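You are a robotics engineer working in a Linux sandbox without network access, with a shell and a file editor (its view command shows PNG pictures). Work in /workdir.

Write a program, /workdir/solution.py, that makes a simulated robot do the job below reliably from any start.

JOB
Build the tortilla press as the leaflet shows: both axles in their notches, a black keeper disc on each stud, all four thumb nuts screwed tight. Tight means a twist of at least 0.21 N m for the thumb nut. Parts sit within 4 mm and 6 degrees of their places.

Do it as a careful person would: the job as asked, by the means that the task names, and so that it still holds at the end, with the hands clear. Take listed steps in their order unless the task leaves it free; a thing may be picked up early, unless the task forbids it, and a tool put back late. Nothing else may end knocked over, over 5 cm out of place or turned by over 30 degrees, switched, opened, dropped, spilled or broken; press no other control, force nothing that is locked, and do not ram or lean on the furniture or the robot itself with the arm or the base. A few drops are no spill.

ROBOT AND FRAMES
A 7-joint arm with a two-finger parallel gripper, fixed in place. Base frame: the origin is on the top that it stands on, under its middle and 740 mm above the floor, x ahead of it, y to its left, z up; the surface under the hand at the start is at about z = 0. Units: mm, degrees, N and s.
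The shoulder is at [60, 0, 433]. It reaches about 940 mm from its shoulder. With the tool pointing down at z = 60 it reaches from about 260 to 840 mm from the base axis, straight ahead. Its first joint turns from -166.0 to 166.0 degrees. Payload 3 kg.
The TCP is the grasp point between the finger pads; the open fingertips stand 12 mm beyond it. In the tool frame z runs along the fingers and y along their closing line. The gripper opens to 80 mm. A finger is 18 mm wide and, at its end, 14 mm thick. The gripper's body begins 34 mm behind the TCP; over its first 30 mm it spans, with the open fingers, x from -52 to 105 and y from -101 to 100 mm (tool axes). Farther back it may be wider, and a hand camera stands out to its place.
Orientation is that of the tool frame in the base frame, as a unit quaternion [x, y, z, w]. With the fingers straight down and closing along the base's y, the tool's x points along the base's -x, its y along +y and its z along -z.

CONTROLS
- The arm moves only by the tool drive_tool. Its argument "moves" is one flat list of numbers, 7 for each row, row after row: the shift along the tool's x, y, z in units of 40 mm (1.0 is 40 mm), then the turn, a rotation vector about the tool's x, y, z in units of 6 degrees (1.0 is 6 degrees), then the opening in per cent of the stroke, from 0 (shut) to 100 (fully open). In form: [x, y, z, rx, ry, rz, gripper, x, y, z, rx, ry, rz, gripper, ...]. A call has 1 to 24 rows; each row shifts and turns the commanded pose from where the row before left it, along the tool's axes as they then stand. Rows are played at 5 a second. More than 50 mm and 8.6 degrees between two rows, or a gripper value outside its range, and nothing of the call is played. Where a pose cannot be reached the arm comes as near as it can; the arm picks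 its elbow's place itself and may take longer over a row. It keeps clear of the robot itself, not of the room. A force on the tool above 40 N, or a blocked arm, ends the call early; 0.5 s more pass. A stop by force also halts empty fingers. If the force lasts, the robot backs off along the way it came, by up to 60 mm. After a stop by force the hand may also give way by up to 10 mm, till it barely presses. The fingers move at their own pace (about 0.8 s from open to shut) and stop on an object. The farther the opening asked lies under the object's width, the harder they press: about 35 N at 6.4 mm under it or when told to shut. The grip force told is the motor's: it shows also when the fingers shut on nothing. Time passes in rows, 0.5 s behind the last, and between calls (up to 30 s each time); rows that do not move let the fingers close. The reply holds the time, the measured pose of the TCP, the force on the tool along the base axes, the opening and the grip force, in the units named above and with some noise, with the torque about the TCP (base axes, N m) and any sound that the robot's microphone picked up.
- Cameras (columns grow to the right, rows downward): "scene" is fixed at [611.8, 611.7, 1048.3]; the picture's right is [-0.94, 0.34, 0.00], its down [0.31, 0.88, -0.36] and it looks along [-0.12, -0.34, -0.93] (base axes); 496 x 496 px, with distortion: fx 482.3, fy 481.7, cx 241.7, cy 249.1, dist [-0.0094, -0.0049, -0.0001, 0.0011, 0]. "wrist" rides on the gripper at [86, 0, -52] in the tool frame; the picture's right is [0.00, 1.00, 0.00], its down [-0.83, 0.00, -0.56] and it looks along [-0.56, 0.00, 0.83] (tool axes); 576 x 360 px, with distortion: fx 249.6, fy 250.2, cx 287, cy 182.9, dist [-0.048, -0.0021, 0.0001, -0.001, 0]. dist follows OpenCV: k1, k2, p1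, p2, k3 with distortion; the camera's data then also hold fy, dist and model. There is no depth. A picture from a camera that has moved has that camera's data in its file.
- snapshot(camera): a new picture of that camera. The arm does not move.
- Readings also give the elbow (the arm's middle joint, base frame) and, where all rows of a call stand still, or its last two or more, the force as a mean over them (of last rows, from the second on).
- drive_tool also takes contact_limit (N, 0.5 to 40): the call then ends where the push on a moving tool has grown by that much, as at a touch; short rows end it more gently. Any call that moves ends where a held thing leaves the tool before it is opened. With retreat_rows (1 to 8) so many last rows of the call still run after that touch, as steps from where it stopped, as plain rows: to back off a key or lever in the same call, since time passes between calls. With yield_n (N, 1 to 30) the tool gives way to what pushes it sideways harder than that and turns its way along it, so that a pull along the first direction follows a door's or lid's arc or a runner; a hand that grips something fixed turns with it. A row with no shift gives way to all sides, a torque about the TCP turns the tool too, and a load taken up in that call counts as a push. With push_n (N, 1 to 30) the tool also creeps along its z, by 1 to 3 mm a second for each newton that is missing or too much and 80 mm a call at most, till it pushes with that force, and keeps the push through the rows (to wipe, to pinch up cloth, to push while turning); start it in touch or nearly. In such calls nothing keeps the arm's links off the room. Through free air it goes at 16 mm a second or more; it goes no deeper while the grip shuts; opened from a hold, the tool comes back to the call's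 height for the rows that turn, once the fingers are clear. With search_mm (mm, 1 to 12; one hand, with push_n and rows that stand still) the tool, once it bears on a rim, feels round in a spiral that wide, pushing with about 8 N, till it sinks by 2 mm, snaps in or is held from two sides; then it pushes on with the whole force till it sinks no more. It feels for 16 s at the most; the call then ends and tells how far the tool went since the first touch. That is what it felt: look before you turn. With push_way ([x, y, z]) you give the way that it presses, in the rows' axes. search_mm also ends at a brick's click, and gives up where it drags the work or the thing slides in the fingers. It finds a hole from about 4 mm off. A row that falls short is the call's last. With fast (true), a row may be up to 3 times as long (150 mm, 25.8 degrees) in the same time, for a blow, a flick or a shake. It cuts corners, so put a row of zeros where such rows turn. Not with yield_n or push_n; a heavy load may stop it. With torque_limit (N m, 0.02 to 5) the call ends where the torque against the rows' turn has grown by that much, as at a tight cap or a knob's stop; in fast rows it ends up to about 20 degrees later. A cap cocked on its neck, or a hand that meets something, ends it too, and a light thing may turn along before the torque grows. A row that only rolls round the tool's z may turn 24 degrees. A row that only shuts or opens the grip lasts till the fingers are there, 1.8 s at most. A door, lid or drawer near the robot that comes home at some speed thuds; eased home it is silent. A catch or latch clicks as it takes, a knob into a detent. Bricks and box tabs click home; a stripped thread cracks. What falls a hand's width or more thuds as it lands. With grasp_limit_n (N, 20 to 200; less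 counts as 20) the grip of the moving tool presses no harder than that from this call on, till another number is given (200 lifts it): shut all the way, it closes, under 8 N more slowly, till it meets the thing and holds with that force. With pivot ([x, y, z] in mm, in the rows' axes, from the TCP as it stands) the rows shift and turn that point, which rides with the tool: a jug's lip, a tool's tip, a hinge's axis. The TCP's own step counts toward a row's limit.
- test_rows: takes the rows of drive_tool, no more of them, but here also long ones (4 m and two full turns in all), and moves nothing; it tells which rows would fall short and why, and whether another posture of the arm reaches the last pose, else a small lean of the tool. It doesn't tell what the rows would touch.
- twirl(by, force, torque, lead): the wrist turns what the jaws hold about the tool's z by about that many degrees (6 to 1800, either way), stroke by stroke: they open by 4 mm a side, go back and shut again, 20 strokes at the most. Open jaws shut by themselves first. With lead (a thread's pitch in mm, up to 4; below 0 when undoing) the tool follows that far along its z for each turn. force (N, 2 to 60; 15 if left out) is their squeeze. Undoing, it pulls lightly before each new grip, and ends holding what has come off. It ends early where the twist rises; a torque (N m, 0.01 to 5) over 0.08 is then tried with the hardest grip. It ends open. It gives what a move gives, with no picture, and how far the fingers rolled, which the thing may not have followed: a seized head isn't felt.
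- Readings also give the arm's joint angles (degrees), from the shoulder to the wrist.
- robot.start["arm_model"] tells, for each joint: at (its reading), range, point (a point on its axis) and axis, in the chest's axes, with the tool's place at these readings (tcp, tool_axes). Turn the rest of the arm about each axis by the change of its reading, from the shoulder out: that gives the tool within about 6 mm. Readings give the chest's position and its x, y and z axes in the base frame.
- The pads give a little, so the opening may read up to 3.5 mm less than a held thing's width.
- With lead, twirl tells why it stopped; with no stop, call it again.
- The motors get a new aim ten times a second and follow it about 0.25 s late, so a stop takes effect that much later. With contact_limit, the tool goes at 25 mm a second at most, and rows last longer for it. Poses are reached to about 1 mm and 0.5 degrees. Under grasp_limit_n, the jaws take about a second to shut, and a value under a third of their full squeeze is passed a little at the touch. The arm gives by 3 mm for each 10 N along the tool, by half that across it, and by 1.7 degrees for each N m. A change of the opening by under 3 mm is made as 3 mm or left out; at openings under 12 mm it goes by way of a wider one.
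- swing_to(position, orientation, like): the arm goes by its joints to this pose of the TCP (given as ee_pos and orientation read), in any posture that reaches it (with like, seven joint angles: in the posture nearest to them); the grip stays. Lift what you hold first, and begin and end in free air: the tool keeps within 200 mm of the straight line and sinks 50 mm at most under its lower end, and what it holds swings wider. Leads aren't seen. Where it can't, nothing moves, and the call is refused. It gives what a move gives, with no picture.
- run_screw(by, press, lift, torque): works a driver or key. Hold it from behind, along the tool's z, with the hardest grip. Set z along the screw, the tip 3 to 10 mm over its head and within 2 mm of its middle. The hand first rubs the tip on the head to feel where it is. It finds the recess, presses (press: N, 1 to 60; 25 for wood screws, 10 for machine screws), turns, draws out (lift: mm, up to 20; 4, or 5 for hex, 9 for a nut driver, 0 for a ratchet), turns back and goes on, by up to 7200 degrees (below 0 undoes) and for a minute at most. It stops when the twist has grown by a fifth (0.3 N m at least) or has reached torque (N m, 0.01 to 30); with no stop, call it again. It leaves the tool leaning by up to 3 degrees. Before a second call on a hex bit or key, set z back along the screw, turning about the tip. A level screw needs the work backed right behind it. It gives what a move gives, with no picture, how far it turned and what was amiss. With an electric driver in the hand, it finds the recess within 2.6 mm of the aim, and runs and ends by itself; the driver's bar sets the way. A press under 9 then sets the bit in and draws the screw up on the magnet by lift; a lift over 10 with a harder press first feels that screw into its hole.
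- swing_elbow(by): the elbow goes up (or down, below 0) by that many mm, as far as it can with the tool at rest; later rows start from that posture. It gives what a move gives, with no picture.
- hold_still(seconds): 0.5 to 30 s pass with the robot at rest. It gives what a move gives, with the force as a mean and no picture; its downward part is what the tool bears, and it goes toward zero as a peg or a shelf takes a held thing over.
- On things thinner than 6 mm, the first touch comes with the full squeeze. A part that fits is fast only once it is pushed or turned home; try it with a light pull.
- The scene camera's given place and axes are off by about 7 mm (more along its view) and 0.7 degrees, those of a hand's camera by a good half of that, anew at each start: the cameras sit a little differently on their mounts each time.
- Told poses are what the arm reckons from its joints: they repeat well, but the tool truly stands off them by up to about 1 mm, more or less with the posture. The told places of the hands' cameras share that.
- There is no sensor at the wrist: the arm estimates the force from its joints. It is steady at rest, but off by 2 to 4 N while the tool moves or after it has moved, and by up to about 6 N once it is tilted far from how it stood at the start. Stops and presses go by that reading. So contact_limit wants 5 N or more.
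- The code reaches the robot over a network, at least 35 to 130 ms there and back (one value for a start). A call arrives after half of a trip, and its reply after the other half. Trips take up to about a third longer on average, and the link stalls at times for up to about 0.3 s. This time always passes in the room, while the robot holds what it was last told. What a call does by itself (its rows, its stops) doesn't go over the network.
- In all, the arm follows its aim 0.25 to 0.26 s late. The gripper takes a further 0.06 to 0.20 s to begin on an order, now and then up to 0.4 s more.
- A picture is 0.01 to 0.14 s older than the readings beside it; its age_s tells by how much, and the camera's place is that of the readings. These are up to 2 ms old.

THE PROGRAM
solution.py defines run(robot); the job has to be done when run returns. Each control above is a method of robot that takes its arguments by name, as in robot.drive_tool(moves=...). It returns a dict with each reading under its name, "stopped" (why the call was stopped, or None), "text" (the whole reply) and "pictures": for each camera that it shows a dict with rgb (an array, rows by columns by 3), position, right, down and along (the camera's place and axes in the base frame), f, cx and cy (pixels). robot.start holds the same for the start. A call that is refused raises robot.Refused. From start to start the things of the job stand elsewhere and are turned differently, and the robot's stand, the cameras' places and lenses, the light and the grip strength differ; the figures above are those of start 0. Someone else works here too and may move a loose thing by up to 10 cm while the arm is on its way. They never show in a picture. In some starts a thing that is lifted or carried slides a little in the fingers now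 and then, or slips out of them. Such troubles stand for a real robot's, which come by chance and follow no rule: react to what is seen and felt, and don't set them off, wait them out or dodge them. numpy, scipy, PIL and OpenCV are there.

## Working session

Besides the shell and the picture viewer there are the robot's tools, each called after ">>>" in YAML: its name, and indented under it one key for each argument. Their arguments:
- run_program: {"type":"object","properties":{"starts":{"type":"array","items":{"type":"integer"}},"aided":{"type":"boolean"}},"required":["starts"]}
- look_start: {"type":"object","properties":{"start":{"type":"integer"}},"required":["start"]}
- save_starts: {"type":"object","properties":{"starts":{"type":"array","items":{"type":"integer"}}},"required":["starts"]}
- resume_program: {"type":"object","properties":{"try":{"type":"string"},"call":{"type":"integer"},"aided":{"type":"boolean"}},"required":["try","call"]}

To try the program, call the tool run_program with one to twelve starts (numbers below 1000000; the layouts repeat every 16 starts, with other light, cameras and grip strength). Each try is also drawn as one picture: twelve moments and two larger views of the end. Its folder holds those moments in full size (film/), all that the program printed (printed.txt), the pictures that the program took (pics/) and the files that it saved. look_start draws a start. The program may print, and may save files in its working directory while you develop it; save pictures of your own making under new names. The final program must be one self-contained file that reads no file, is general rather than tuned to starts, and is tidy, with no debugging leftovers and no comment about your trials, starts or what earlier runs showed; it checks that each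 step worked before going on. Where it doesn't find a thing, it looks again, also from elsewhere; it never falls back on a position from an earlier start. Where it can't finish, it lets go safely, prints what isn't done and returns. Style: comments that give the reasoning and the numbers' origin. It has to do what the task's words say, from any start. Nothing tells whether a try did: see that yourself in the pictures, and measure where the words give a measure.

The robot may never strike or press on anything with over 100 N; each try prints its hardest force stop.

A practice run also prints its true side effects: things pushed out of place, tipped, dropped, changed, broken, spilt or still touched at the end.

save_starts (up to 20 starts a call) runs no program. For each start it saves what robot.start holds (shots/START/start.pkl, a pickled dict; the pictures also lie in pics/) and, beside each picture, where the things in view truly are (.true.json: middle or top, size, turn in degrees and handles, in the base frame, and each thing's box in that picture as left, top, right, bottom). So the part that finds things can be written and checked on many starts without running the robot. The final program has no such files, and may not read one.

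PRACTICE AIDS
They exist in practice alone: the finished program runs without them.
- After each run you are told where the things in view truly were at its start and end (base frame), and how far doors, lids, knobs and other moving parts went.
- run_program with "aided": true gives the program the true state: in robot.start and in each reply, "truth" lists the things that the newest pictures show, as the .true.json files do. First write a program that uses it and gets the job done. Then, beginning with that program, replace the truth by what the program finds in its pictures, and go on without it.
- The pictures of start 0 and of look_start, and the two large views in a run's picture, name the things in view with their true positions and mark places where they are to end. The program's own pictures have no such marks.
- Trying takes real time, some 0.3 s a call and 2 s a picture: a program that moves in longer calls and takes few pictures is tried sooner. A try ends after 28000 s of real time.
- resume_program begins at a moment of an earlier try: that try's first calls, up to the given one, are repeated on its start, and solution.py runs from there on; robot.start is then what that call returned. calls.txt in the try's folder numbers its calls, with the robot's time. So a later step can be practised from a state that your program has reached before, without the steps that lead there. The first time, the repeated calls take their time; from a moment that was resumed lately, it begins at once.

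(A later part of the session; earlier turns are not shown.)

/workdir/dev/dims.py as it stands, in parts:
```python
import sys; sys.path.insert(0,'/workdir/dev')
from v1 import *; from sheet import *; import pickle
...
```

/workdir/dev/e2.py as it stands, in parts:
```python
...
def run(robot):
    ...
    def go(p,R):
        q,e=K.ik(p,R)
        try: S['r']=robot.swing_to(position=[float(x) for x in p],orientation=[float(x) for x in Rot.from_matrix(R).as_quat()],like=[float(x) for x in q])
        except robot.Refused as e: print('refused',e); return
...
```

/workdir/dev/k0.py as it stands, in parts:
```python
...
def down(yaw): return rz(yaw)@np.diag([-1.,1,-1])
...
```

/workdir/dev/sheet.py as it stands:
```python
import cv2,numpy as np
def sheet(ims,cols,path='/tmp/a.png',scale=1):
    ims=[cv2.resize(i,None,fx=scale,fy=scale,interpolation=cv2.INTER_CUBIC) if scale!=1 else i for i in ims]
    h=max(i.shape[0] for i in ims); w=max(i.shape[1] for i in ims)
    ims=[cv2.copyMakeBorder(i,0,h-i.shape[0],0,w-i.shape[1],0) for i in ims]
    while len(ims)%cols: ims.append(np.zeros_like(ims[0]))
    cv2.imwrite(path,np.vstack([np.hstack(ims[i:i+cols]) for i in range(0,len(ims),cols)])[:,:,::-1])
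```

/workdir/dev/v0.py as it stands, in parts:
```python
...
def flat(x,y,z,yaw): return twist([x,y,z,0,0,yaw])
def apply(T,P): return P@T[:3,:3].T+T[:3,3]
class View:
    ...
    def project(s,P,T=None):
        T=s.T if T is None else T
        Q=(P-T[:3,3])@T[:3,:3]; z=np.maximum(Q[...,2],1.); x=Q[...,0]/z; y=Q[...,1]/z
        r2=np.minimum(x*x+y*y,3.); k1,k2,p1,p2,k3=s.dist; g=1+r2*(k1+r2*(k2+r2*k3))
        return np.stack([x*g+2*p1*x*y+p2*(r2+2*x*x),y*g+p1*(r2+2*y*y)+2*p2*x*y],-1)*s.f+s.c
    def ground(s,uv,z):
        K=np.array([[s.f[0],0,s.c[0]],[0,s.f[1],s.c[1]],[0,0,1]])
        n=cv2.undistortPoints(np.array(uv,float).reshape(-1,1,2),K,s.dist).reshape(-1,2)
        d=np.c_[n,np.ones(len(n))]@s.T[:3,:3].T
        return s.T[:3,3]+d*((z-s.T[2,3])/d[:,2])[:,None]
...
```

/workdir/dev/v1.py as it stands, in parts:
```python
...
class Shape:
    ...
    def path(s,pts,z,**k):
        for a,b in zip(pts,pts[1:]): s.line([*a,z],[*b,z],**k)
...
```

View /tmp/a.png

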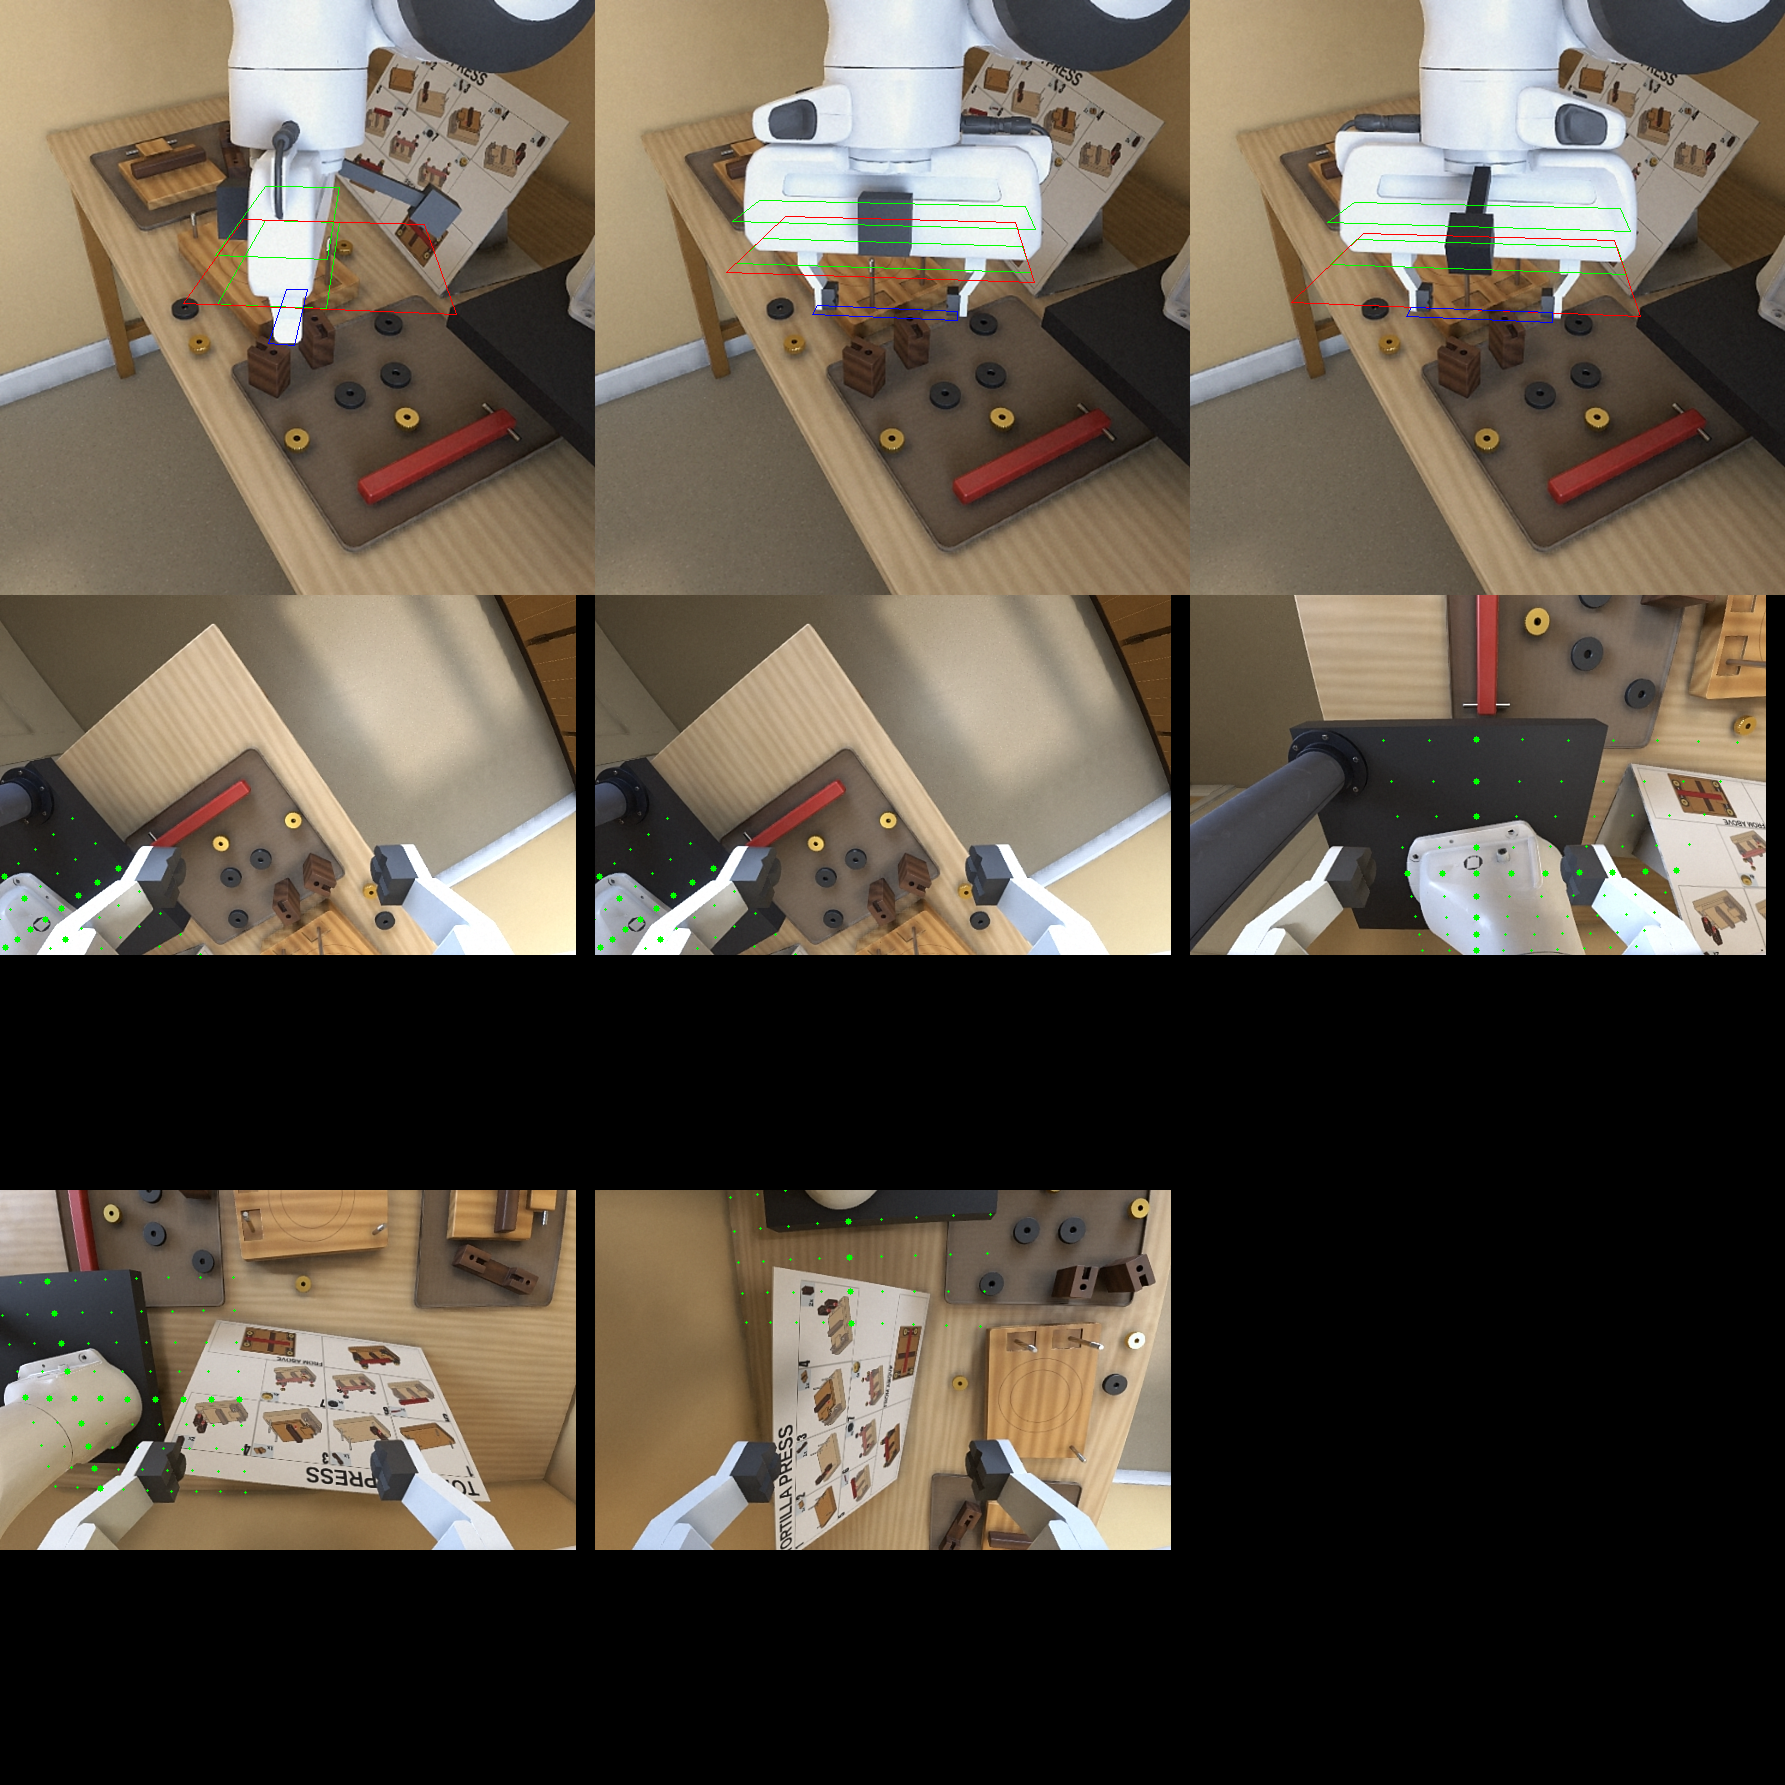

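```bash
cd /workdir; cat > /tmp/t.py <<'EOF'
import sys; sys.path.insert(0,'dev')
from v1 import *; from sheet import *; import pickle, json
ims=[]
for s in (0,2,5,7,12,13,14,15,1):
    st=pickle.load(open(f'shots/{s}/start.pkl','rb')); v=View(st['pictures']['scene']); im=v.rgb.copy()
    th=json.load(open(f'shots/{s}/pics/000_scene.true.json'))['things']+json.load(open(f'shots/{s}/pics/000_wrist.true.json'))['things']
    def poly(P,T=np.eye(4),c=(0,255,0)): cv2.polylines(im,[v.project(apply(T,np.array(P,float))).round().astype(np.int32)],True,c,1)
    poly([[-200,-215,100],[165,-215,100],[165,215,100],[-200,215,100]])
    for t in th:
        if 'leaflet' in t['name']: poly([[-210,-96,0],[210,-96,0],[210,50,265],[-210,50,265]],flat(*t['centre'][:2],0,t['yaw']),(255,0,0))
    ims.append(im)
sheet(ims,3)
from scipy.optimize import least_squares
log=pickle.load(open('runs/005_start13/log.pkl','rb'))
V=[View(s['pictures']['wrist']) for c,r,s in log[-2:]]
def tri(obs):
    r=least_squares(lambda p:np.concatenate([v.project(p)-np.array(u) for v,u in obs]),[300,50,50.]); return np.round(r.x),np.round(r.fun,1)
Ti=np.linalg.inv(flat(446,7,0,172))
for n,o in (('bl',[(V[0],(216,131)),(V[1],(929-595,103))]),('br',[(V[0],(430,158)),(V[1],(899-595,288))])):
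    p,e=tri(o); print(n,p,e,np.round(apply(Ti,p)))
for v,u in ((V[0],(490,312)),(V[1],(774-595,77))): print(np.round(apply(Ti,v.ground([u],265))))
EOF
python3 /tmp/t.py
```

```text
bl [250. 124.  29.] [ 0.8  2.2  2.1 -0.6] [210. -89.  29.]
br [699.  67. -32.] [-0.1 -0.4 -0.4  0.1] [-242.  -95.  -32.]
[[-201.   50.  265.]]
[[209.  60. 265.]]
```

View /tmp/a.png

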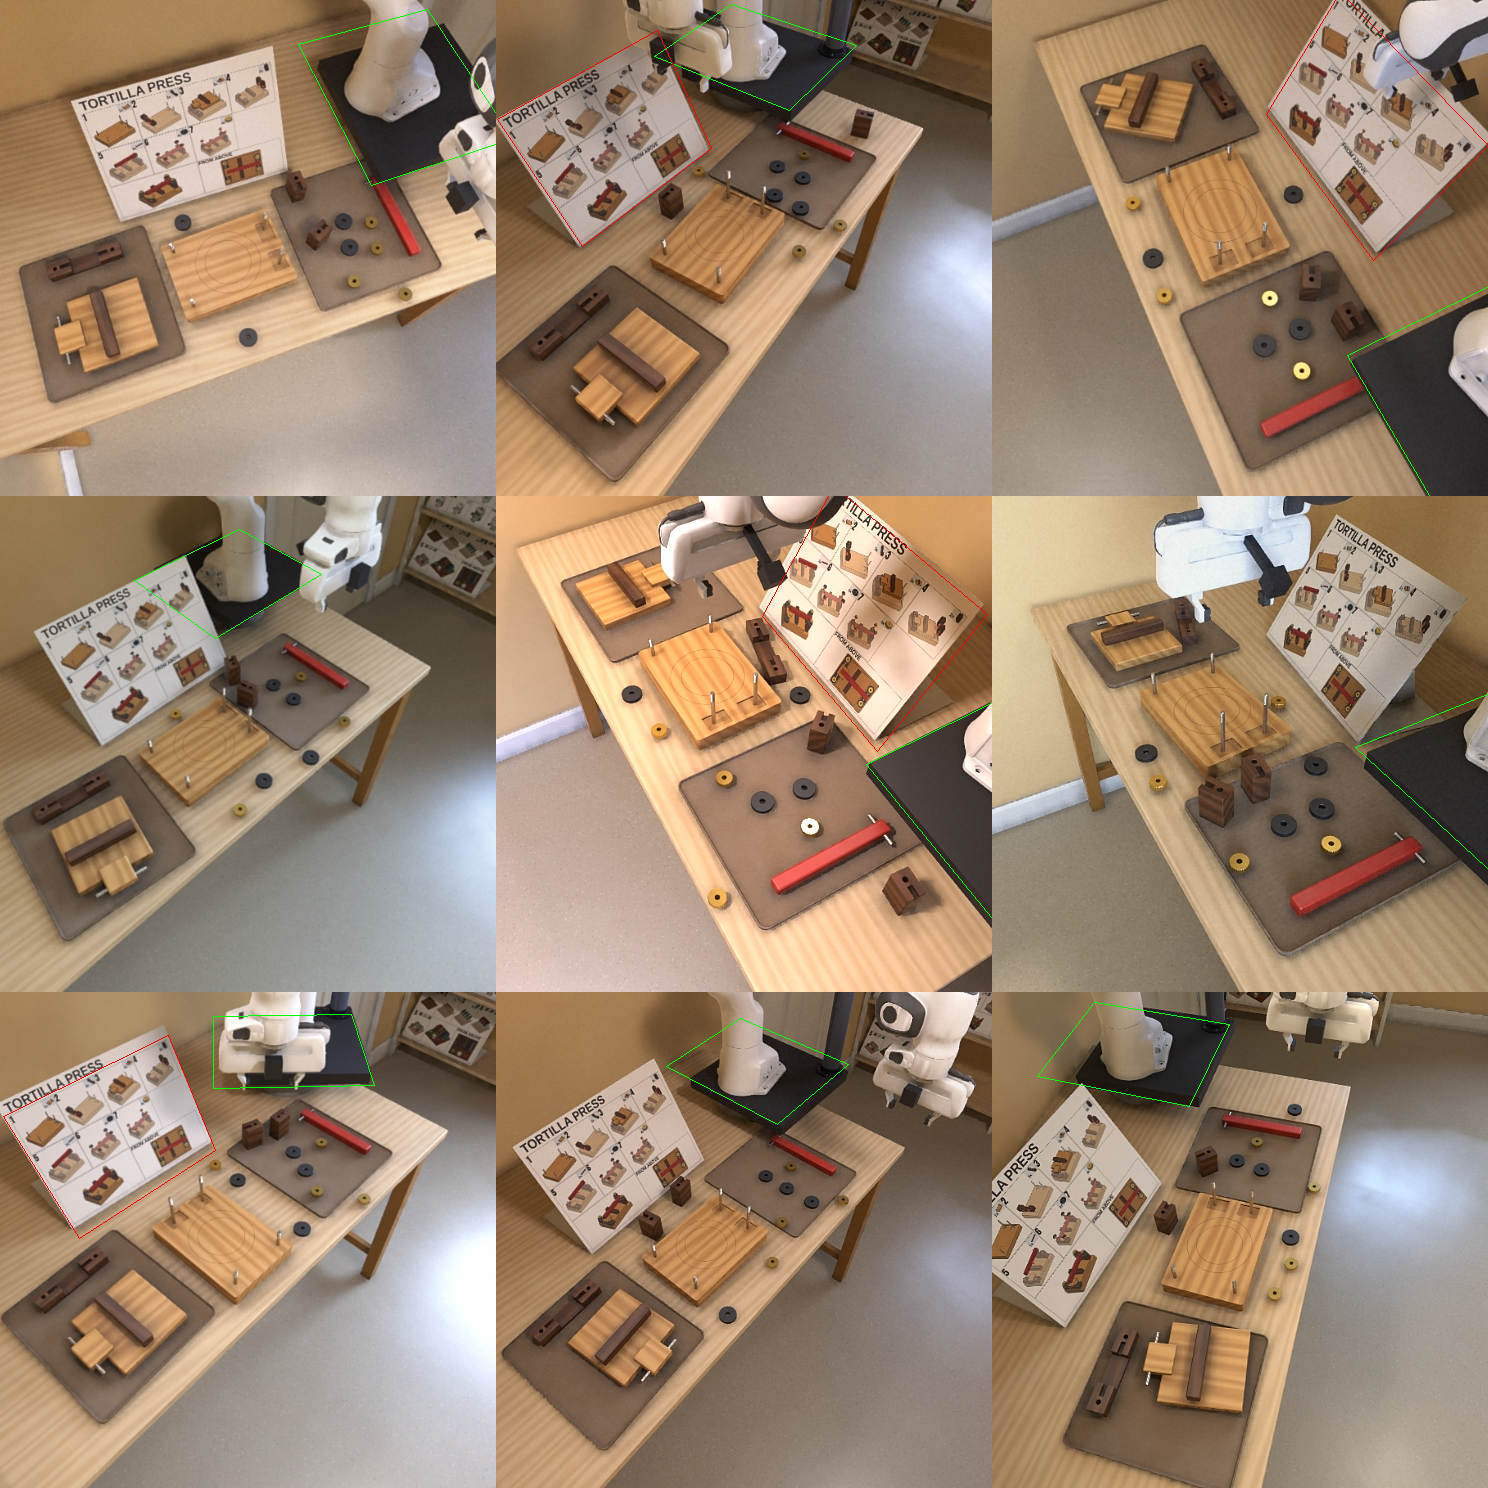

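```bash
cd /workdir; cat > dev/p1_shapes.py <<'EOF'
"""Build the tortilla press in the leaflet's order: yoke, top plate, posts, lever, discs, nuts.

Every part is found by matching a wire model of it to the pictures. The wrist camera's mount is
calibrated on the press base first. Grasps are chosen by their clearance from all that is known.
A held part is measured again in the fingers, against the base, just before it is set down.

Units are mm, degrees and N. A pose is a 4 x 4 matrix.
"""
import itertools

import cv2
import numpy as np
from scipy.spatial import cKDTree
from scipy.spatial.transform import Rotation

inv, norm = np.linalg.inv, np.linalg.norm


# ---------------------------------------------------------------------------------------- poses

def pose_of(position=(0, 0, 0), rotation=np.eye(3)):
    T = np.eye(4)
    T[:3, :3], T[:3, 3] = rotation, position
    return T


def twist(v):
    """The pose made of a shift v[:3] and a rotation vector v[3:]."""
    return pose_of(v[:3], Rotation.from_rotvec(v[3:], degrees=True).as_matrix())


def untwist(T):
    return np.r_[T[:3, 3], Rotation.from_matrix(T[:3, :3]).as_rotvec(degrees=True)]


def flat(x=0., y=0., z=0., yaw=0.):
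    return twist([x, y, z, 0, 0, yaw])


def apply(T, points):
    return points @ T[:3, :3].T + T[:3, 3]


def raised(T, dz):
    return flat(z=dz) @ T


def wrap(angle):
    return (angle + 180) % 360 - 180


def yaw_of(T):
    """Heading of a pose's y axis, so that it serves for parts and for the downward tool alike."""
    return np.degrees(np.arctan2(-T[0, 1], T[1, 1]))


def tilt_of(T):
    return np.degrees(np.arccos(min(1., abs(T[2, 2]))))


def heading(angle):
    return np.array([np.cos(np.radians(angle)), np.sin(np.radians(angle)), 0.])


DOWN = pose_of(rotation=np.diag([-1., 1., -1.]))  # the tool with its fingers straight down


# --------------------------------------------------------------------------------------- models

class Shape:
    """A thing in its own frame (z = 0 at its foot): points along its edges, and solid boxes."""

    def __init__(self):
        self.point, self.tangent = np.zeros((0, 3)), np.zeros((0, 3))
        self.edge = np.zeros(0, int)
        self.groove = np.zeros(0, bool)   # a thin dark line, not a step in colour
        self.search = np.zeros(0, bool)   # level, and seen from any side: used to find the thing
        self.weight, self.radius = np.zeros(0), np.zeros(0)
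        self.boxes = np.zeros((0, 2, 3))
        self.drum = None                  # radius and height of a round part
        self.face = np.zeros((0, 3))      # points at which its colour is read

    def add(self, point, tangent, groove=False, search=False, weight=1., radius=0.):
        n = len(point)
        self.point, self.tangent = np.r_[self.point, point], np.r_[self.tangent, tangent]
        self.edge = np.r_[self.edge, [len(self.edge)] * n]
        self.groove, self.search = np.r_[self.groove, [groove] * n], np.r_[self.search, [search] * n]
        self.weight, self.radius = np.r_[self.weight, [weight] * n], np.r_[self.radius, [radius] * n]

    def line(self, a, b, trim=2., gap=2., **kind):
        """Corners are rounded, so a line is trimmed at both ends."""
        a, b = np.array(a, float), np.array(b, float)
        length = norm(b - a)
        along = np.linspace(trim, length - trim, max(2, int((length - 2 * trim) / gap) + 1))
        self.add(a + along[:, None] * (b - a) / length, np.tile((b - a) / length, (len(along), 1)), **kind)

    def path(self, corners, z, **kind):
        for a, b in zip(corners, corners[1:]):
            self.line([*a, z], [*b, z], **kind)

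    def rect(self, x0, x1, y0, y1, z, **kind):
        self.path([(x0, y0), (x1, y0), (x1, y1), (x0, y1), (x0, y0)], z, **kind)

    def ring(self, x, y, z, r, gap=1.2, **kind):
        a = np.linspace(0, 2 * np.pi, int(2 * np.pi * r / gap), endpoint=False)
        self.add(np.c_[x + r * np.cos(a), y + r * np.sin(a), 0 * a + z],
                 np.c_[-np.sin(a), np.cos(a), 0 * a], **kind)

    def rod(self, a, b, r, **kind):
        """A rod's two edges lie where the view grazes it; see outline()."""
        self.line(a, b, radius=r, **kind)
        self.line(a, b, radius=-r, **kind)
        across = r * (np.array(a) == b)
        self.box(*np.c_[np.minimum(a, b) - .7 * across, np.maximum(a, b) + .7 * across].ravel())

    def box(self, x0, x1, y0, y1, z0, z1):
        corners = np.sort([[x0, y0, z0], [x1, y1, z1]], axis=0)
        self.boxes = np.r_[self.boxes, corners[None]]

    def outline(self, eye):
        side = np.cross(self.tangent, self.point - eye)
        return self.point + side * (self.radius / (norm(side, axis=1) + 1e-9))[:, None]


# All sizes were measured by fitting these models to close pictures of the parts.
BASE_TOP = 36.
TALL_STUDS = [(104., -44.), (104., 44.)]      # up to z = 117, in the posts' pockets
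SHORT_STUDS = [(-104., -66.), (-104., 66.)]   # up to z = 83, for the yoke
STUD_TOP = {**dict.fromkeys(TALL_STUDS, 117.), **dict.fromkeys(SHORT_STUDS, 83.)}
TRAY_FLOOR = 4.


def base_shape():
    s = Shape()
    s.rect(-128, 128, -90, 90, BASE_TOP, trim=9, gap=4, search=True)
    s.box(-128, 128, -90, 90, 0, BASE_TOP)
    for r in (71.7, 50.8):
        s.ring(0, 0, BASE_TOP, r, gap=4, groove=True, search=True)
    for side in (-1, 1):
        s.rect(87, 121, side * 13, side * 61, BASE_TOP, trim=3, gap=3, search=True)
    for (x, y), top in STUD_TOP.items():
        s.rod([x, y, BASE_TOP], [x, y, top], 3.8, trim=3, gap=3)
        s.ring(x, y, top, 3.)
    s.face = np.array([[x, y, BASE_TOP] for x in (-120, -90, 0, 84) for y in (-85, 85)])
    return s


def yoke_shape():
    s = Shape()
    for side in (-1, 1):
        inner, outer, notch = side * 31.2, side * 83.8, side * 55
        s.path([(4.5, inner), (18, inner), (18, outer), (-18, outer), (-18, inner), (-4.5, inner)],
               26, trim=1.5, search=True)
        s.path([(-4.5, inner), (-4.5, notch), (4.5, notch), (4.5, inner)], 26, trim=1.5, search=True)
        s.ring(0, side * 66, 26, 4.5, search=True, weight=2.)
        s.line([side * 18, -31, 8], [side * 18, 31, 8], gap=3)
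        s.box(-18, 18, inner, outer, 0, 26)
    s.rect(-18, 18, -84, 84, 0, trim=3, gap=4, weight=.5)
    s.box(-18, 18, -84, 84, 0, 8)
    s.face = np.array([[x, y, 26.] for x in (-11, 11) for y in (-76, -50, 50, 76)])
    return s


def plate_shape():
    s = Shape()
    s.rect(-61.5, 98, -79.8, 79.8, 20, trim=6, gap=4, search=True)
    s.rect(-61.5, 98, -79.8, 79.8, 0, trim=6, gap=6, weight=.5)
    s.box(-62, 98, -80, 80, 0, 20)
    s.rect(-3.5, 19.5, -71.3, 71.3, 43.5, trim=4, gap=3, search=True)   # the pressure bar
    s.rect(-4, 20, -72, 72, 20, trim=4, gap=3)
    s.box(-4, 20, -72, 72, 20, 44)
    s.rect(-97.6, -42.6, -29.5, 29.5, 29.6, trim=4, gap=3, search=True)  # the hinge tab
    s.box(-98, -42, -30, 30, 12, 30)
    for side in (-1, 1):
        s.rod([-86, side * 30, 22], [-86, side * 53, 22], 2.7)
    s.face = np.array([[x, y, 20.] for x in (50, 85) for y in (-60, -20, 20, 60)])
    return s


def post_shape():
    s = Shape()
    s.path([(4.5, -22.8), (15.9, -22.8), (15.9, 22.8), (-15.9, 22.8), (-15.9, -22.8), (-4.5, -22.8)],
           64, search=True)
    s.path([(-4.5, -23), (-4.5, -3.8), (4.5, -3.8), (4.5, -23)], 64, trim=1.5, search=True, weight=1.5)
    s.ring(0, 7, 64, 4.5, search=True, weight=2.)
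    s.rect(-15.9, 15.9, -22.8, 22.8, 0, trim=3, gap=3, weight=.5)
    for x, y in itertools.product((-15.5, 15.5), (-22.5, 22.5)):
        s.line([x, y, 0], [x, y, 64], gap=4, weight=.7)
    s.box(-16, 16, -23, 23, 0, 64)
    s.face = np.array([[x, y, 64.] for x in (-10, 10) for y in (-15, 0, 15)])
    return s


def lever_shape():
    s = Shape()
    s.rect(-107.3, 107.3, -11.6, 11.6, 21.3, trim=4, gap=3, search=True)
    s.rect(-107.3, 107.3, -11.6, 11.6, .7, trim=4, gap=3, weight=.5)
    s.box(-108, 108, -12, 12, 0, 22)
    for side in (-1, 1):
        s.rod([98, side * 12, 9], [98, side * 31.5, 9], 2.7, gap=1, weight=2.)
    s.face = np.array([[x, 0, 22.] for x in range(-90, 91, 20)])
    return s


def round_shape(radius, height, bore):
    s = Shape()
    s.ring(0, 0, height, radius, gap=2, search=True)
    s.ring(0, 0, height, bore, search=True, weight=1.5)
    s.ring(0, 0, 0, radius, gap=2, weight=.5)
    for a in (15, 45, 75):  # three boxes inside the circle
        x, y = radius * heading(a)[:2]
        s.box(-x, x, -y, y, 0, height)
    s.drum = radius, height
    s.face = np.array([.65 * radius * heading(a) + [0, 0, height] for a in range(0, 360, 30)])
    return s


def leaflet_shape():
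    """A sheet 420 wide that leans back by 30 degrees; as a solid, a flight of low steps."""
    s = Shape()
    s.line([-210, -96, 0], [210, -96, 0], gap=8, search=True)
    s.line([-210, 54, 265], [210, 54, 265], gap=8, search=True)
    for x in (-210, 210):
        s.line([x, -96, 0], [x, 54, 265], gap=6)
    for z in np.arange(0, 265, 265 / 20):
        s.box(-210, 210, -96 + z * 150 / 265, 96 - z * 36 / 265, z, z + 265 / 20)
    s.face = np.array([[x, -96 + z * 150 / 265, z] for x in range(-200, 201, 50) for z in (10, 90, 170, 255)])
    return s


def stand_shape():
    """The robot's own plate, which overhangs the table, with its foot and the pole on it."""
    s = Shape()
    s.box(-205, 162, -155, 217, 68, 100)
    s.box(-130, 130, -130, 130, 0, 68)
    s.box(-100, 150, -100, 100, 100, 330)
    s.box(-195, -105, 120, 210, 100, 900)
    return s


SHAPES = {"base": base_shape(), "yoke": yoke_shape(), "plate": plate_shape(), "post": post_shape(),
          "lever": lever_shape(), "disc": round_shape(19.8, 9., 5.), "nut": round_shape(14.5, 15., 4.2),
          "leaflet": leaflet_shape(), "stand": stand_shape()}


class Thing:
    def __init__(self, kind, pose, score=1.):
        self.kind, self.shape, self.pose, self.score = kind, SHAPES[kind], pose, score

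    @property
    def position(self):
        return self.pose[:3, 3]

    def corners(self):
        """The corners of its boxes in the room, eight a box."""
        pick = np.array(list(itertools.product((0, 1), repeat=3)))
        return apply(self.pose, self.shape.boxes[:, pick, np.arange(3)])

    def distance(self, points):
        return box_distance(apply(inv(self.pose), points), self.shape.boxes)


def box_distance(points, boxes):
    """Each point's distance from the nearest of the boxes; below zero inside."""
    out = np.maximum(boxes[:, None, 0] - points, points - boxes[:, None, 1])
    return (norm(np.maximum(out, 0), axis=2) + np.minimum(out.max(2), 0)).min(0)


def blocked(points, eye, boxes, margin):
    """Whether any of the boxes, grown by the margin, lies between each point and the eye."""
    ray = eye - points
    ray = np.where(abs(ray) < 1e-6, 1e-6, ray)
    a, b = (boxes[:, None, 0] - margin - points) / ray, (boxes[:, None, 1] + margin - points) / ray
    enter, leave = np.minimum(a, b).max(2), np.maximum(a, b).min(2)
    return ((leave > np.maximum(enter, 0)) & (enter < 1)).any(0)


EOF
cat > dev/p2_vision.py <<'EOF'
# ------------------------------------------------------------------------------------- pictures

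class View:
    """One picture and its camera; `mount` corrects the camera's told pose."""

    def __init__(self, picture, mount=np.zeros(6), finger_gap=None):
        self.rgb = picture["rgb"]
        self.smooth = cv2.GaussianBlur(self.rgb.astype(np.float32), (0, 0), .7)
        self.focal = np.array([picture["f"], picture["fy"]])
        self.centre, self.dist = np.array([picture["cx"], picture["cy"]]), np.array(picture["dist"])
        axes = np.column_stack([picture["right"], picture["down"], picture["along"]])
        self.told = pose_of(picture["position"], Rotation.from_matrix(axes).as_matrix())
        self.pose = self.told @ twist(mount)
        self.free = np.zeros(self.rgb.shape[:2], np.uint8)
        self.free[4:-4, 4:-4] = 1
        if finger_gap is not None:
            self.hide_fingers(finger_gap)

    def hide_fingers(self, gap):
        """Mask the fingers: tip and shank as boxes in the tool frame, padded for the mount's error."""
        camera = inv(CAMERA)
        for side in (-1, 1):
            for xs, ys, zs in (((-10, 10), (-1.5, 17), (-9, 13.5)), ((-12, 12), (8, 30), (-34, -5))):
                corners = np.array(list(itertools.product(xs, side * (gap / 2 + np.array(ys)), zs)))
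                uv = self.project(apply(self.pose @ camera, corners))
                cv2.fillConvexPoly(self.free, cv2.convexHull(uv.round().astype(np.int32)), 0)

    @property
    def eye(self):
        return self.pose[:3, 3]

    def project(self, points, pose=None):
        pose = self.pose if pose is None else pose
        q = (points - pose[:3, 3]) @ pose[:3, :3]
        x, y = (q[..., i] / np.maximum(q[..., 2], 1.) for i in (0, 1))
        r2 = np.minimum(x * x + y * y, 3.)  # the lens model folds over far outside the picture
        k1, k2, p1, p2, k3 = self.dist
        gain = 1 + r2 * (k1 + r2 * (k2 + r2 * k3))
        return np.stack([x * gain + 2 * p1 * x * y + p2 * (r2 + 2 * x * x),
                         y * gain + p1 * (r2 + 2 * y * y) + 2 * p2 * x * y], -1) * self.focal + self.centre

    def read(self, image, uv):
        uv = uv.astype(np.float32)
        return cv2.remap(image, uv[..., 0], uv[..., 1], cv2.INTER_LINEAR)

    def sees(self, points, others=()):
        seen = self.read(self.free, self.project(points)[None])[0] > 0
        for other in others:
            back = inv(other.pose)
            seen &= ~blocked(apply(back, points), apply(back, self.eye), other.shape.boxes, .5)
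        return seen

    def grain(self, points):
        """The length on a level surface that one pixel covers at these points."""
        ray = points - self.eye
        return norm(ray, axis=-1) ** 2 / np.maximum(-ray[..., 2], 1.) / self.focal[0]

    def colour(self, thing, others=()):
        face = apply(thing.pose, thing.shape.face)
        face = face[self.sees(face, others)]
        return np.median(self.read(self.smooth, self.project(face)[None])[0], 0) if len(face) else None

    def edges(self, thing, others, reach):
        """Look across each visible edge of the model, up to `reach` pixels, for the picture's edge.

        Returns the model points' numbers, the pixels found, the normals and the edges' strengths.
        """
        shape, T = thing.shape, thing.pose
        eye = apply(inv(T), self.eye)
        local = shape.outline(eye)
        points = apply(T, local)
        ok = self.sees(points, others)
        if shape.drum:
            ok &= (local[:, 2] > 0) | (((eye - local) * local)[:, :2].sum(1) > 0)
        elif thing.kind != "leaflet":
            ok &= ~blocked(local, eye, shape.boxes, -.9)
        uv = self.project(points)
        along = self.project(points + shape.tangent @ T[:3, :3].T) - uv
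        along /= norm(along, axis=1)[:, None] + 1e-9
        # Two edges that run side by side within the blur can't be told apart: keep the main one.
        index = np.flatnonzero(ok)
        a, b = index[cKDTree(uv[index]).query_pairs(2.5, output_type="ndarray")].T
        close = (shape.edge[a] != shape.edge[b]) & (abs((along[a] * along[b]).sum(1)) > .9)
        a, b = a[close], b[close]
        ok[a[~shape.search[a]]] = ok[b[~shape.search[b]]] = False
        index = np.flatnonzero(ok)
        uv, along = uv[index], along[index]
        normal = along[:, ::-1] * [-1, 1]
        if not len(index):
            return index, uv, normal, np.zeros(0)
        steps = np.arange(-reach - 2, reach + 2.1, .5)
        across = uv[:, None] + steps[:, None] * normal[:, None]
        profile = sum(self.read(self.smooth, across + k * along[:, None]) for k in (-1, 0, 1)) / 3
        step = norm(profile[:, 6:-2] - profile[:, 2:-6], axis=2)
        groove = np.maximum((profile[:, 8:] + profile[:, :-8]) / 2 - profile[:, 4:-4], 0).sum(2)
        contrast = np.where(shape.groove[index, None], groove, step)
        steps = steps[4:-4]
        peak = (contrast[:, 1:-1] >= contrast[:, :-2]) & (contrast[:, 1:-1] > contrast[:, 2:])
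        best = np.argmax(peak * contrast[:, 1:-1] * np.exp(-(steps[1:-1] / reach) ** 2), 1) + 1
        left, top, right = (contrast[np.arange(len(index)), best + k] for k in (-1, 0, 1))
        offset = steps[best] + np.clip(.25 * (left - right) / np.minimum(left - 2 * top + right, -1e-6), -.5, .5)
        # Grain and noise reach about 5 grey levels; from 20 on an edge counts in full.
        return index, uv + normal * offset[:, None], normal, np.clip((top - 5) / 15, 0, 1) * peak.any(1)


# The wrist camera in the tool frame, as the robot's description gives it.
CAMERA = pose_of([86, 0, -52], np.column_stack([[0, 1, 0], [-.8271, 0, -.562], [-.562, 0, .8271]]))
MOUNT_ERROR = np.array([4, 4, 4, .5, .5, .5])

# How far a pose may differ from a guess: shifts along, then turns about, the thing's own axes.
LEVEL = np.array([20, 20, 2, .05, .05, 20])
ASKEW = np.array([20, 20, 4, 10, 10, 20])


def fit(thing, views, spread=LEVEL, others=(), reaches=(4, 3, 2, 1.5), frame=np.eye(4), mount=None):
    """Move the thing till its edges lie on those of the pictures; sets its pose and its score.

    The pose is held to the guess by `spread`, along the axes of `frame` (given in the thing's own).
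    With a `mount`, the camera's mount is fitted too, and returned.
    """
    shape, guess, unframe = thing.shape, thing.pose @ frame, inv(frame)
    x = np.zeros(6) if mount is None else np.r_[np.zeros(6), mount]
    prior = 1 / np.r_[spread, MOUNT_ERROR][:len(x)]
    for reach in reaches:
        found = [(view, *view.edges(thing, others, reach)) for view in views]
        found = [(view, shape.outline(apply(inv(thing.pose), view.eye))[i], uv, normal, strength, i)
                 for view, i, uv, normal, strength in found if len(i)]
        if not found:
            thing.score = 0.
            return mount

        def misses(x):
            T = guess @ twist(x[:6]) @ unframe
            return np.concatenate([
                ((view.project(apply(T, local), None if mount is None else view.told @ twist(x[6:])) - uv)
                 * normal).sum(1) for view, local, uv, normal, _, _ in found])

        strength = np.concatenate([f[4] for f in found])
        index = np.concatenate([f[5] for f in found])
        miss = misses(x)
        jacobian = np.column_stack([misses(x + d) - miss for d in np.eye(len(x)) * .01]) / .01
        step = np.zeros(len(x))
        for _ in range(5):
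            weight = strength * shape.weight[index] / (1 + ((miss + jacobian @ step) / (reach / 3)) ** 2)
            step = -np.linalg.solve((jacobian.T * weight) @ jacobian + np.diag(prior ** 2),
                                    (jacobian.T * weight) @ miss + prior ** 2 * x)
        x = x + step
        thing.pose = guess @ twist(x[:6]) @ unframe
        if mount is not None:
            for view in views:
                view.pose = view.told @ twist(x[6:])
    # The score is the share of the visible edges that the pictures confirm.
    hit = np.minimum(2 * strength, 1) * (abs(miss + jacobian @ step) < .8)
    thing.score = float(hit @ shape.weight[index] / (shape.weight[index].sum() + 8))
    return None if mount is None else x[6:]


def coloured_right(kind, rgb):
    """Wide limits, for the light and the cameras' colour casts differ, and brass may glare white."""
    r, g, b = rgb + 1.
    return {"base": r > 1.1 * g and r > 1.5 * b and r > 70,
            "plate": r > 1.1 * g and r > 1.5 * b and r > 70,
            "yoke": r > 1.1 * g and g < 150,
            "post": r > 1.1 * g and g < 150,
            "lever": r > 1.45 * g and r > 1.3 * b and g < 1.35 * b,
            "disc": r < 1.3 * b and g < 170,
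            "nut": g > 1.45 * b and r < 1.55 * g or g > 215,
            "leaflet": r < 1.6 * b and g > 90}[kind]


class Survey:
    """Pictures laid onto level planes over a square of the table, and searched there."""

    # Cell size, and the step and the range of the turns tried: the rim moves by about a cell a step.
    SEARCH = {"base": (3., 3, 360), "leaflet": (5., 2, 360), "plate": (3., 4, 360), "lever": (3., 3, 180),
              "yoke": (1.5, 3, 180), "post": (1.5, 10, 360), "disc": (1.5, 360, 360), "nut": (1.5, 360, 360)}

    def __init__(self, views, low, high, others=()):
        self.views, self.low, self.high, self.others = views, np.array(low), np.array(high), list(others)
        self.layers = {}

    def layer(self, z, cell):
        """The direction of the edges at height z as a complex number of the doubled angle."""
        if (z, cell) not in self.layers:
            x, y = np.meshgrid(*(np.arange(a, b, cell) for a, b in zip(self.low, self.high)))
            points = np.stack([x, y, 0 * x + z], -1).astype(np.float32)
            total, weights = np.zeros(x.shape, np.complex64), np.full(x.shape, 1e-6, np.float32)
            for view in self.views:
                uv, grain = view.project(points), view.grain(points)
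                free = view.free.copy()
                for other in self.others:
                    for box in other.corners():
                        if box[:, 2].max() > z + 3 and ((box - view.eye) @ view.pose[:3, 2]).min() > 10:
                            box[:, 2] = np.maximum(box[:, 2], z)
                            outline = np.clip(view.project(box), -3000, 3000).astype(np.int32)
                            cv2.fillConvexPoly(free, cv2.convexHull(outline), 0)
                seen = cv2.erode(view.read(free, uv), np.ones((3, 3), np.uint8))
                image = cv2.GaussianBlur(np.log(view.read(view.smooth, uv) + 40), (0, 0), .7)
                gradient = cv2.Sobel(image, -1, 1, 0) + 1j * cv2.Sobel(image, -1, 0, 1)
                edge = (gradient ** 2).sum(2) * np.clip(grain / cell, 1, 2) ** 2
                weight = seen / np.maximum(grain, .6) ** 4  # the sharpest view of a spot counts most
                total += weight * edge / (abs(edge) + .12)
                weights += weight
            total /= weights
            self.layers[z, cell] = cv2.GaussianBlur(np.dstack([total.real, total.imag]), (0, 0), .7)
        return self.layers[z, cell]

    def guesses(self, kind, floor, count):
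        """The poses at which the thing's top edges match the layers best."""
        shape, (cell, turn, turns) = SHAPES[kind], self.SEARCH[kind]
        point, tangent, weight = (a[shape.search] for a in (shape.point, shape.tangent, shape.weight))
        half = int(norm(point[:, :2], axis=1).max() / cell) + 2
        best = best_yaw = None
        for yaw in range(0, turns, turn):
            spin = np.exp(1j * np.radians(yaw))
            at = (point[:, 0] + 1j * point[:, 1]) * spin / cell + half * (1 + 1j)
            normal = -((tangent[:, 0] + 1j * tangent[:, 1]) * spin) ** 2 * weight / weight.sum()
            match = 0
            for z in np.unique(point[:, 2]):
                on = point[:, 2] == z
                stamp = np.zeros((2 * half + 1, 2 * half + 1, 2), np.float32)
                np.add.at(stamp, (at[on].imag.round().astype(int), at[on].real.round().astype(int)),
                          np.c_[normal[on].real, normal[on].imag])
                layer = cv2.copyMakeBorder(self.layer(z + floor, cell), *[half] * 4, cv2.BORDER_CONSTANT)
                match = match + cv2.matchTemplate(layer, stamp, cv2.TM_CCORR)
            if best is None:
                best, best_yaw = match, np.zeros(match.shape)
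            best_yaw[match > best], best = yaw, np.maximum(best, match)
        for _ in range(count):
            row, column = np.unravel_index(best.argmax(), best.shape)
            if best[row, column] < .15:
                return
            yield flat(*(self.low + [column * cell, row * cell]), floor, best_yaw[row, column])
            cv2.circle(best, (int(column), int(row)), int(15 / cell), 0, -1)

    def best_views(self, thing, count=3):
        points = apply(thing.pose, thing.shape.point[thing.shape.search])
        worth = [(view.sees(points, self.others) / view.grain(points)).mean() for view in self.views]
        return [self.views[i] for i in np.argsort(worth)[::-1][:count] if worth[i] > .5 * max(worth)]

    def find(self, kind, count, floor=TRAY_FLOOR / 2, reaches=(4, 3, 2, 1.5)):
        """Up to `count` fitted candidates of the right colour, the best first."""
        found = []
        for pose in self.guesses(kind, floor, count):
            ends = (0, 180) if kind in ("lever", "base", "post") else (0,)
            rivals = [Thing(kind, pose @ flat(yaw=yaw)) for yaw in ends]
            views = self.best_views(rivals[0])
            for rival in rivals:
                fit(rival, views, LEVEL, self.others, reaches)
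            thing = max(rivals, key=lambda rival: rival.score)
            colours = [view.colour(thing, self.others) for view in views]
            thing.rgb = colours
            if any(rgb is not None and coloured_right(kind, rgb) for rgb in colours):
                found.append(thing)
        return sorted(found, key=lambda thing: -thing.score)


EOF
cat > dev/common.py <<'EOF'
import sys,os,pickle,json,glob,time
sys.path.insert(0,'/workdir/dev')
from sheet import *
for f in sorted(glob.glob('/workdir/dev/p[0-9]_*.py')): exec(compile(open(f).read(),f,'exec'))
np.set_printoptions(suppress=True,precision=1,linewidth=160)
def truth(s):
    th=json.load(open(f'/workdir/shots/{s}/pics/000_scene.true.json'))['things']+json.load(open(f'/workdir/shots/{s}/pics/000_wrist.true.json'))['things']
    out=[]
    for t in th:
        k=t['name'].split()[-1]
        if k in SHAPES and not any(o.kind==k and norm(o.position[:2]-t['centre'][:2])<1 for o in out): out.append(Thing(k,flat(*t['centre'][:2],t['foot_top_z'][0],t['yaw'])))
    return out
def overlay(view,things,scale=1,mask=False,others=()):
    im=cv2.resize(view.rgb,None,fx=scale,fy=scale,interpolation=cv2.INTER_CUBIC)
    if mask:
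        m=cv2.resize(view.free,None,fx=scale,fy=scale,interpolation=0); cv2.drawContours(im,cv2.findContours(m,cv2.RETR_LIST,1)[0],-1,(255,0,255),1)
    for t in things:
        i,uv,n,st=view.edges(t,[o for o in list(things)+list(others) if o is not t],1.5)
        p=view.project(apply(t.pose,t.shape.outline(apply(inv(t.pose),view.eye))[i]))
        for u,q,w in zip(p,uv,st): cv2.circle(im,tuple(np.round((u+.5)*scale-.5).astype(int)),int(scale>2.5),(0,255,255) if w>.3 and norm(u-q)<.8 else (255,0,0),-1)
    return im
EOF
cat > /tmp/t.py <<'EOF'
import sys; sys.path.insert(0,'/workdir/dev')
from common import *
for s in range(16):
    st=pickle.load(open(f'shots/{s}/start.pkl','rb')); v=View(st['pictures']['scene']); tr=truth(s)
    t0=time.time(); S=Survey([v],(-300,-900),(1000,900),[Thing('stand',np.eye(4))]); o=f'{s}'
    for k in ('base','leaflet'):
        f=S.find(k,4,0.,(8,5,3,2,1.5)); g=[t for t in tr if t.kind==k]
        o+=f' | {k} '+' '.join(f"[{(t.position-g[0].position)[:2] if g else t.position[:2]} {wrap(yaw_of(t.pose)-(yaw_of(g[0].pose) if g else 0)):.0f} {t.score:.2f}]" for t in f[:3])
    print(o,round(time.time()-t0,1))
EOF
python3 /tmp/t.py
```

```text
0 | base [[-5.8 -4.4] 0 0.88] [[211.8  29.7] -90 0.30] [[345.6  32.8] -91 0.29] | leaflet [[506.5 -31. ] 180 0.87] [[513.4 -29.7] 180 0.73] [[513.3 -29.5] 180 0.73] 5.4
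1 | base [[-11.7  13.9] 0 0.87] | leaflet [[549.8  70.2] 172 0.84] [[549.9  70.2] 172 0.84] [[521.3 266.7] -8 0.44] 5.1
2 | base [[ 7.3 -1.5] -1 0.83] [[-496.6   99.3] 87 0.29] [[293.3  43. ] -96 0.28] | leaflet [[ 3.  -5.7] -1 0.87] [[-311.9  443.8] 5 0.51] [[-347.3  443.7] 5 0.47] 5.0
3 | base [[5.2 5.1] -1 0.78] [[365.4  52.4] -90 0.26] [[229.7  99.3] -95 0.24] | leaflet [[472.5  23. ] -174 0.95] [[472.6  23.1] -174 0.95] [[467.8  22.2] -173 0.55] 5.0
4 | base [[ 4.6 -2.2] -0 0.86] [[239.3  30.3] 90 0.30] [[270.7  40.8] -1 0.28] | leaflet [[550.   20.2] 179 0.80] [[527.7  22.8] 179 0.57] [[539.9  25.8] 180 0.55] 4.9
5 | base [[ 8.5 -5.9] -0 0.90] [[  9.3 -27.7] -180 0.31] [[323.3 -15.4] -178 0.29] | leaflet  5.0
6 | base [[13.6 16.9] 0 0.88] [[13.6  7.7] 0 0.44] [[364.1 113.6] -95 0.33] | leaflet [[-11.7 206.7] 180 0.45] 5.1
7 | base [[ 0.3 -8.9] -0 0.76] | leaflet [[  87.3 -398.3] 90 0.81] [[  87.3 -398.4] 90 0.80] [[  81.9 -390.1] 91 0.77] 5.1
8 | base [[-15.4   8.1] -1 0.80] [[173.3  34.2] 4 0.41] [[174.9  90.6] -177 0.37] | leaflet [[-12.2   5. ] 1 0.95] [[-12.2   5.1] 1 0.94] [[-13.7   5.6] 1 0.74] 5.4
9 | base [[-2.5 18. ] -1 0.86] [[-478.3   35.2] 179 0.31] | leaflet [[495.3 -20.8] -177 0.89] [[495.4 -20.8] -177 0.89] [[485.5 -26.8] -176 0.68] 5.2
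10 | base [[6.4 3.5] 0 0.86] [[269.8 -71.7] 2 0.40] | leaflet [[254.9 683.2] -0 0.90] [[295.1 683. ] -0 0.90] [[275.  683.1] -0 0.90] 5.1
11 | base [[ 3.1 -8.4] -0 0.88] [[256.8  -6.6] 95 0.36] [[246.3  28.7] -84 0.35] | leaflet  5.2
12 | base [[17.8 -4.5] 1 0.90] [[-50.5  -6.7] 0 0.40] [[350.2  80.3] -89 0.28] | leaflet [[  5.5 486.5] -180 0.41] 5.0
13 | base [[289.8  39.9] 167 0.35] [[355.6  19.2] 176 0.34] [[313.9  17.7] -92 0.34] | leaflet [[451.2  -2.1] 171 0.84] [[442.9   0.1] 172 0.68] [[442.8   0.3] 172 0.68] 4.8
14 | base  | leaflet [[-35.1 -10.7] -0 0.72] [[-20.1 -16.7] -0 0.72] [[-25.9 -20.1] -0 0.59] 5.1
15 | base [[11.8  5.6] -1 0.83] [[-504.4   91.4] -91 0.38] [[-505.4   47.7] -90 0.38] | leaflet [[528.8 -19.2] -179 0.95] [[528.8 -19.2] -179 0.95] [[523.3 -22.4] -178 0.68] 5.1
```

```bash
cd /workdir; cat > /tmp/t.py <<'EOF'
import sys; sys.path.insert(0,'/workdir/dev')
from common import *
C={}
for s in range(16):
    st=pickle.load(open(f'shots/{s}/start.pkl','rb')); tr=truth(s)
    for cam in ('scene','wrist'):
        v=View(st['pictures'][cam],finger_gap=80 if cam=='wrist' else None)
        for t in tr:
            t=Thing(t.kind,t.pose.copy()); fit(t,[v],LEVEL,(),(8,6,4,3,2,1.5) if cam=='scene' else (4,3,2,1.5))
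            if t.score>.65:
                c=v.colour(t)
                if c is not None: C.setdefault(t.kind,[]).append(c+1)
for k,c in C.items():
    c=np.array(c); f=lambda x:np.round(np.percentile(x,[0,10,50,90,100]),2).tolist()
    print(k,len(c),'g',f(c[:,1]),'r/g',f(c[:,0]/c[:,1]),'g/b',f(c[:,1]/c[:,2]))
st=pickle.load(open(f'shots/3/start.pkl','rb')); v=View(st['pictures']['wrist'],finger_gap=80)
st=pickle.load(open(f'shots/13/start.pkl','rb')); v2=View(st['pictures']['wrist'],finger_gap=80)
sheet([overlay(v,[],1.5,True),overlay(v2,[],1.5,True)],2)
EOF
python3 /tmp/t.py
```

```text
base 24 g [110.94, 118.13, 140.05, 164.33, 171.98] r/g [1.26, 1.33, 1.36, 1.43, 1.51] g/b [1.46, 1.51, 1.62, 1.71, 1.82]
yoke 15 g [52.87, 54.95, 64.55, 74.0, 105.33] r/g [1.26, 1.34, 1.42, 1.5, 1.66] g/b [1.19, 1.21, 1.28, 1.48, 1.64]
plate 25 g [114.34, 122.84, 145.42, 172.48, 182.99] r/g [1.26, 1.3, 1.36, 1.43, 1.52] g/b [1.43, 1.49, 1.61, 1.73, 1.93]
post 22 g [46.55, 54.16, 63.48, 83.74, 101.86] r/g [1.24, 1.35, 1.46, 1.5, 1.52] g/b [1.11, 1.19, 1.3, 1.39, 1.52]
lever 12 g [47.98, 57.07, 66.64, 85.06, 88.49] r/g [1.2, 1.3, 2.53, 3.16, 3.3] g/b [1.01, 1.03, 1.13, 1.2, 1.23]
disc 57 g [38.6, 45.13, 58.63, 76.13, 87.5] r/g [0.97, 1.01, 1.05, 1.1, 1.17] g/b [0.91, 0.93, 1.0, 1.06, 1.14]
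nut 43 g [82.89, 115.26, 159.98, 249.23, 255.73] r/g [0.99, 1.0, 1.26, 1.37, 1.43] g/b [1.0, 1.26, 1.92, 2.33, 2.46]
leaflet 10 g [146.16, 148.61, 169.14, 194.81, 196.52] r/g [1.05, 1.08, 1.1, 1.17, 1.22] g/b [1.0, 1.04, 1.08, 1.17, 1.25]
```

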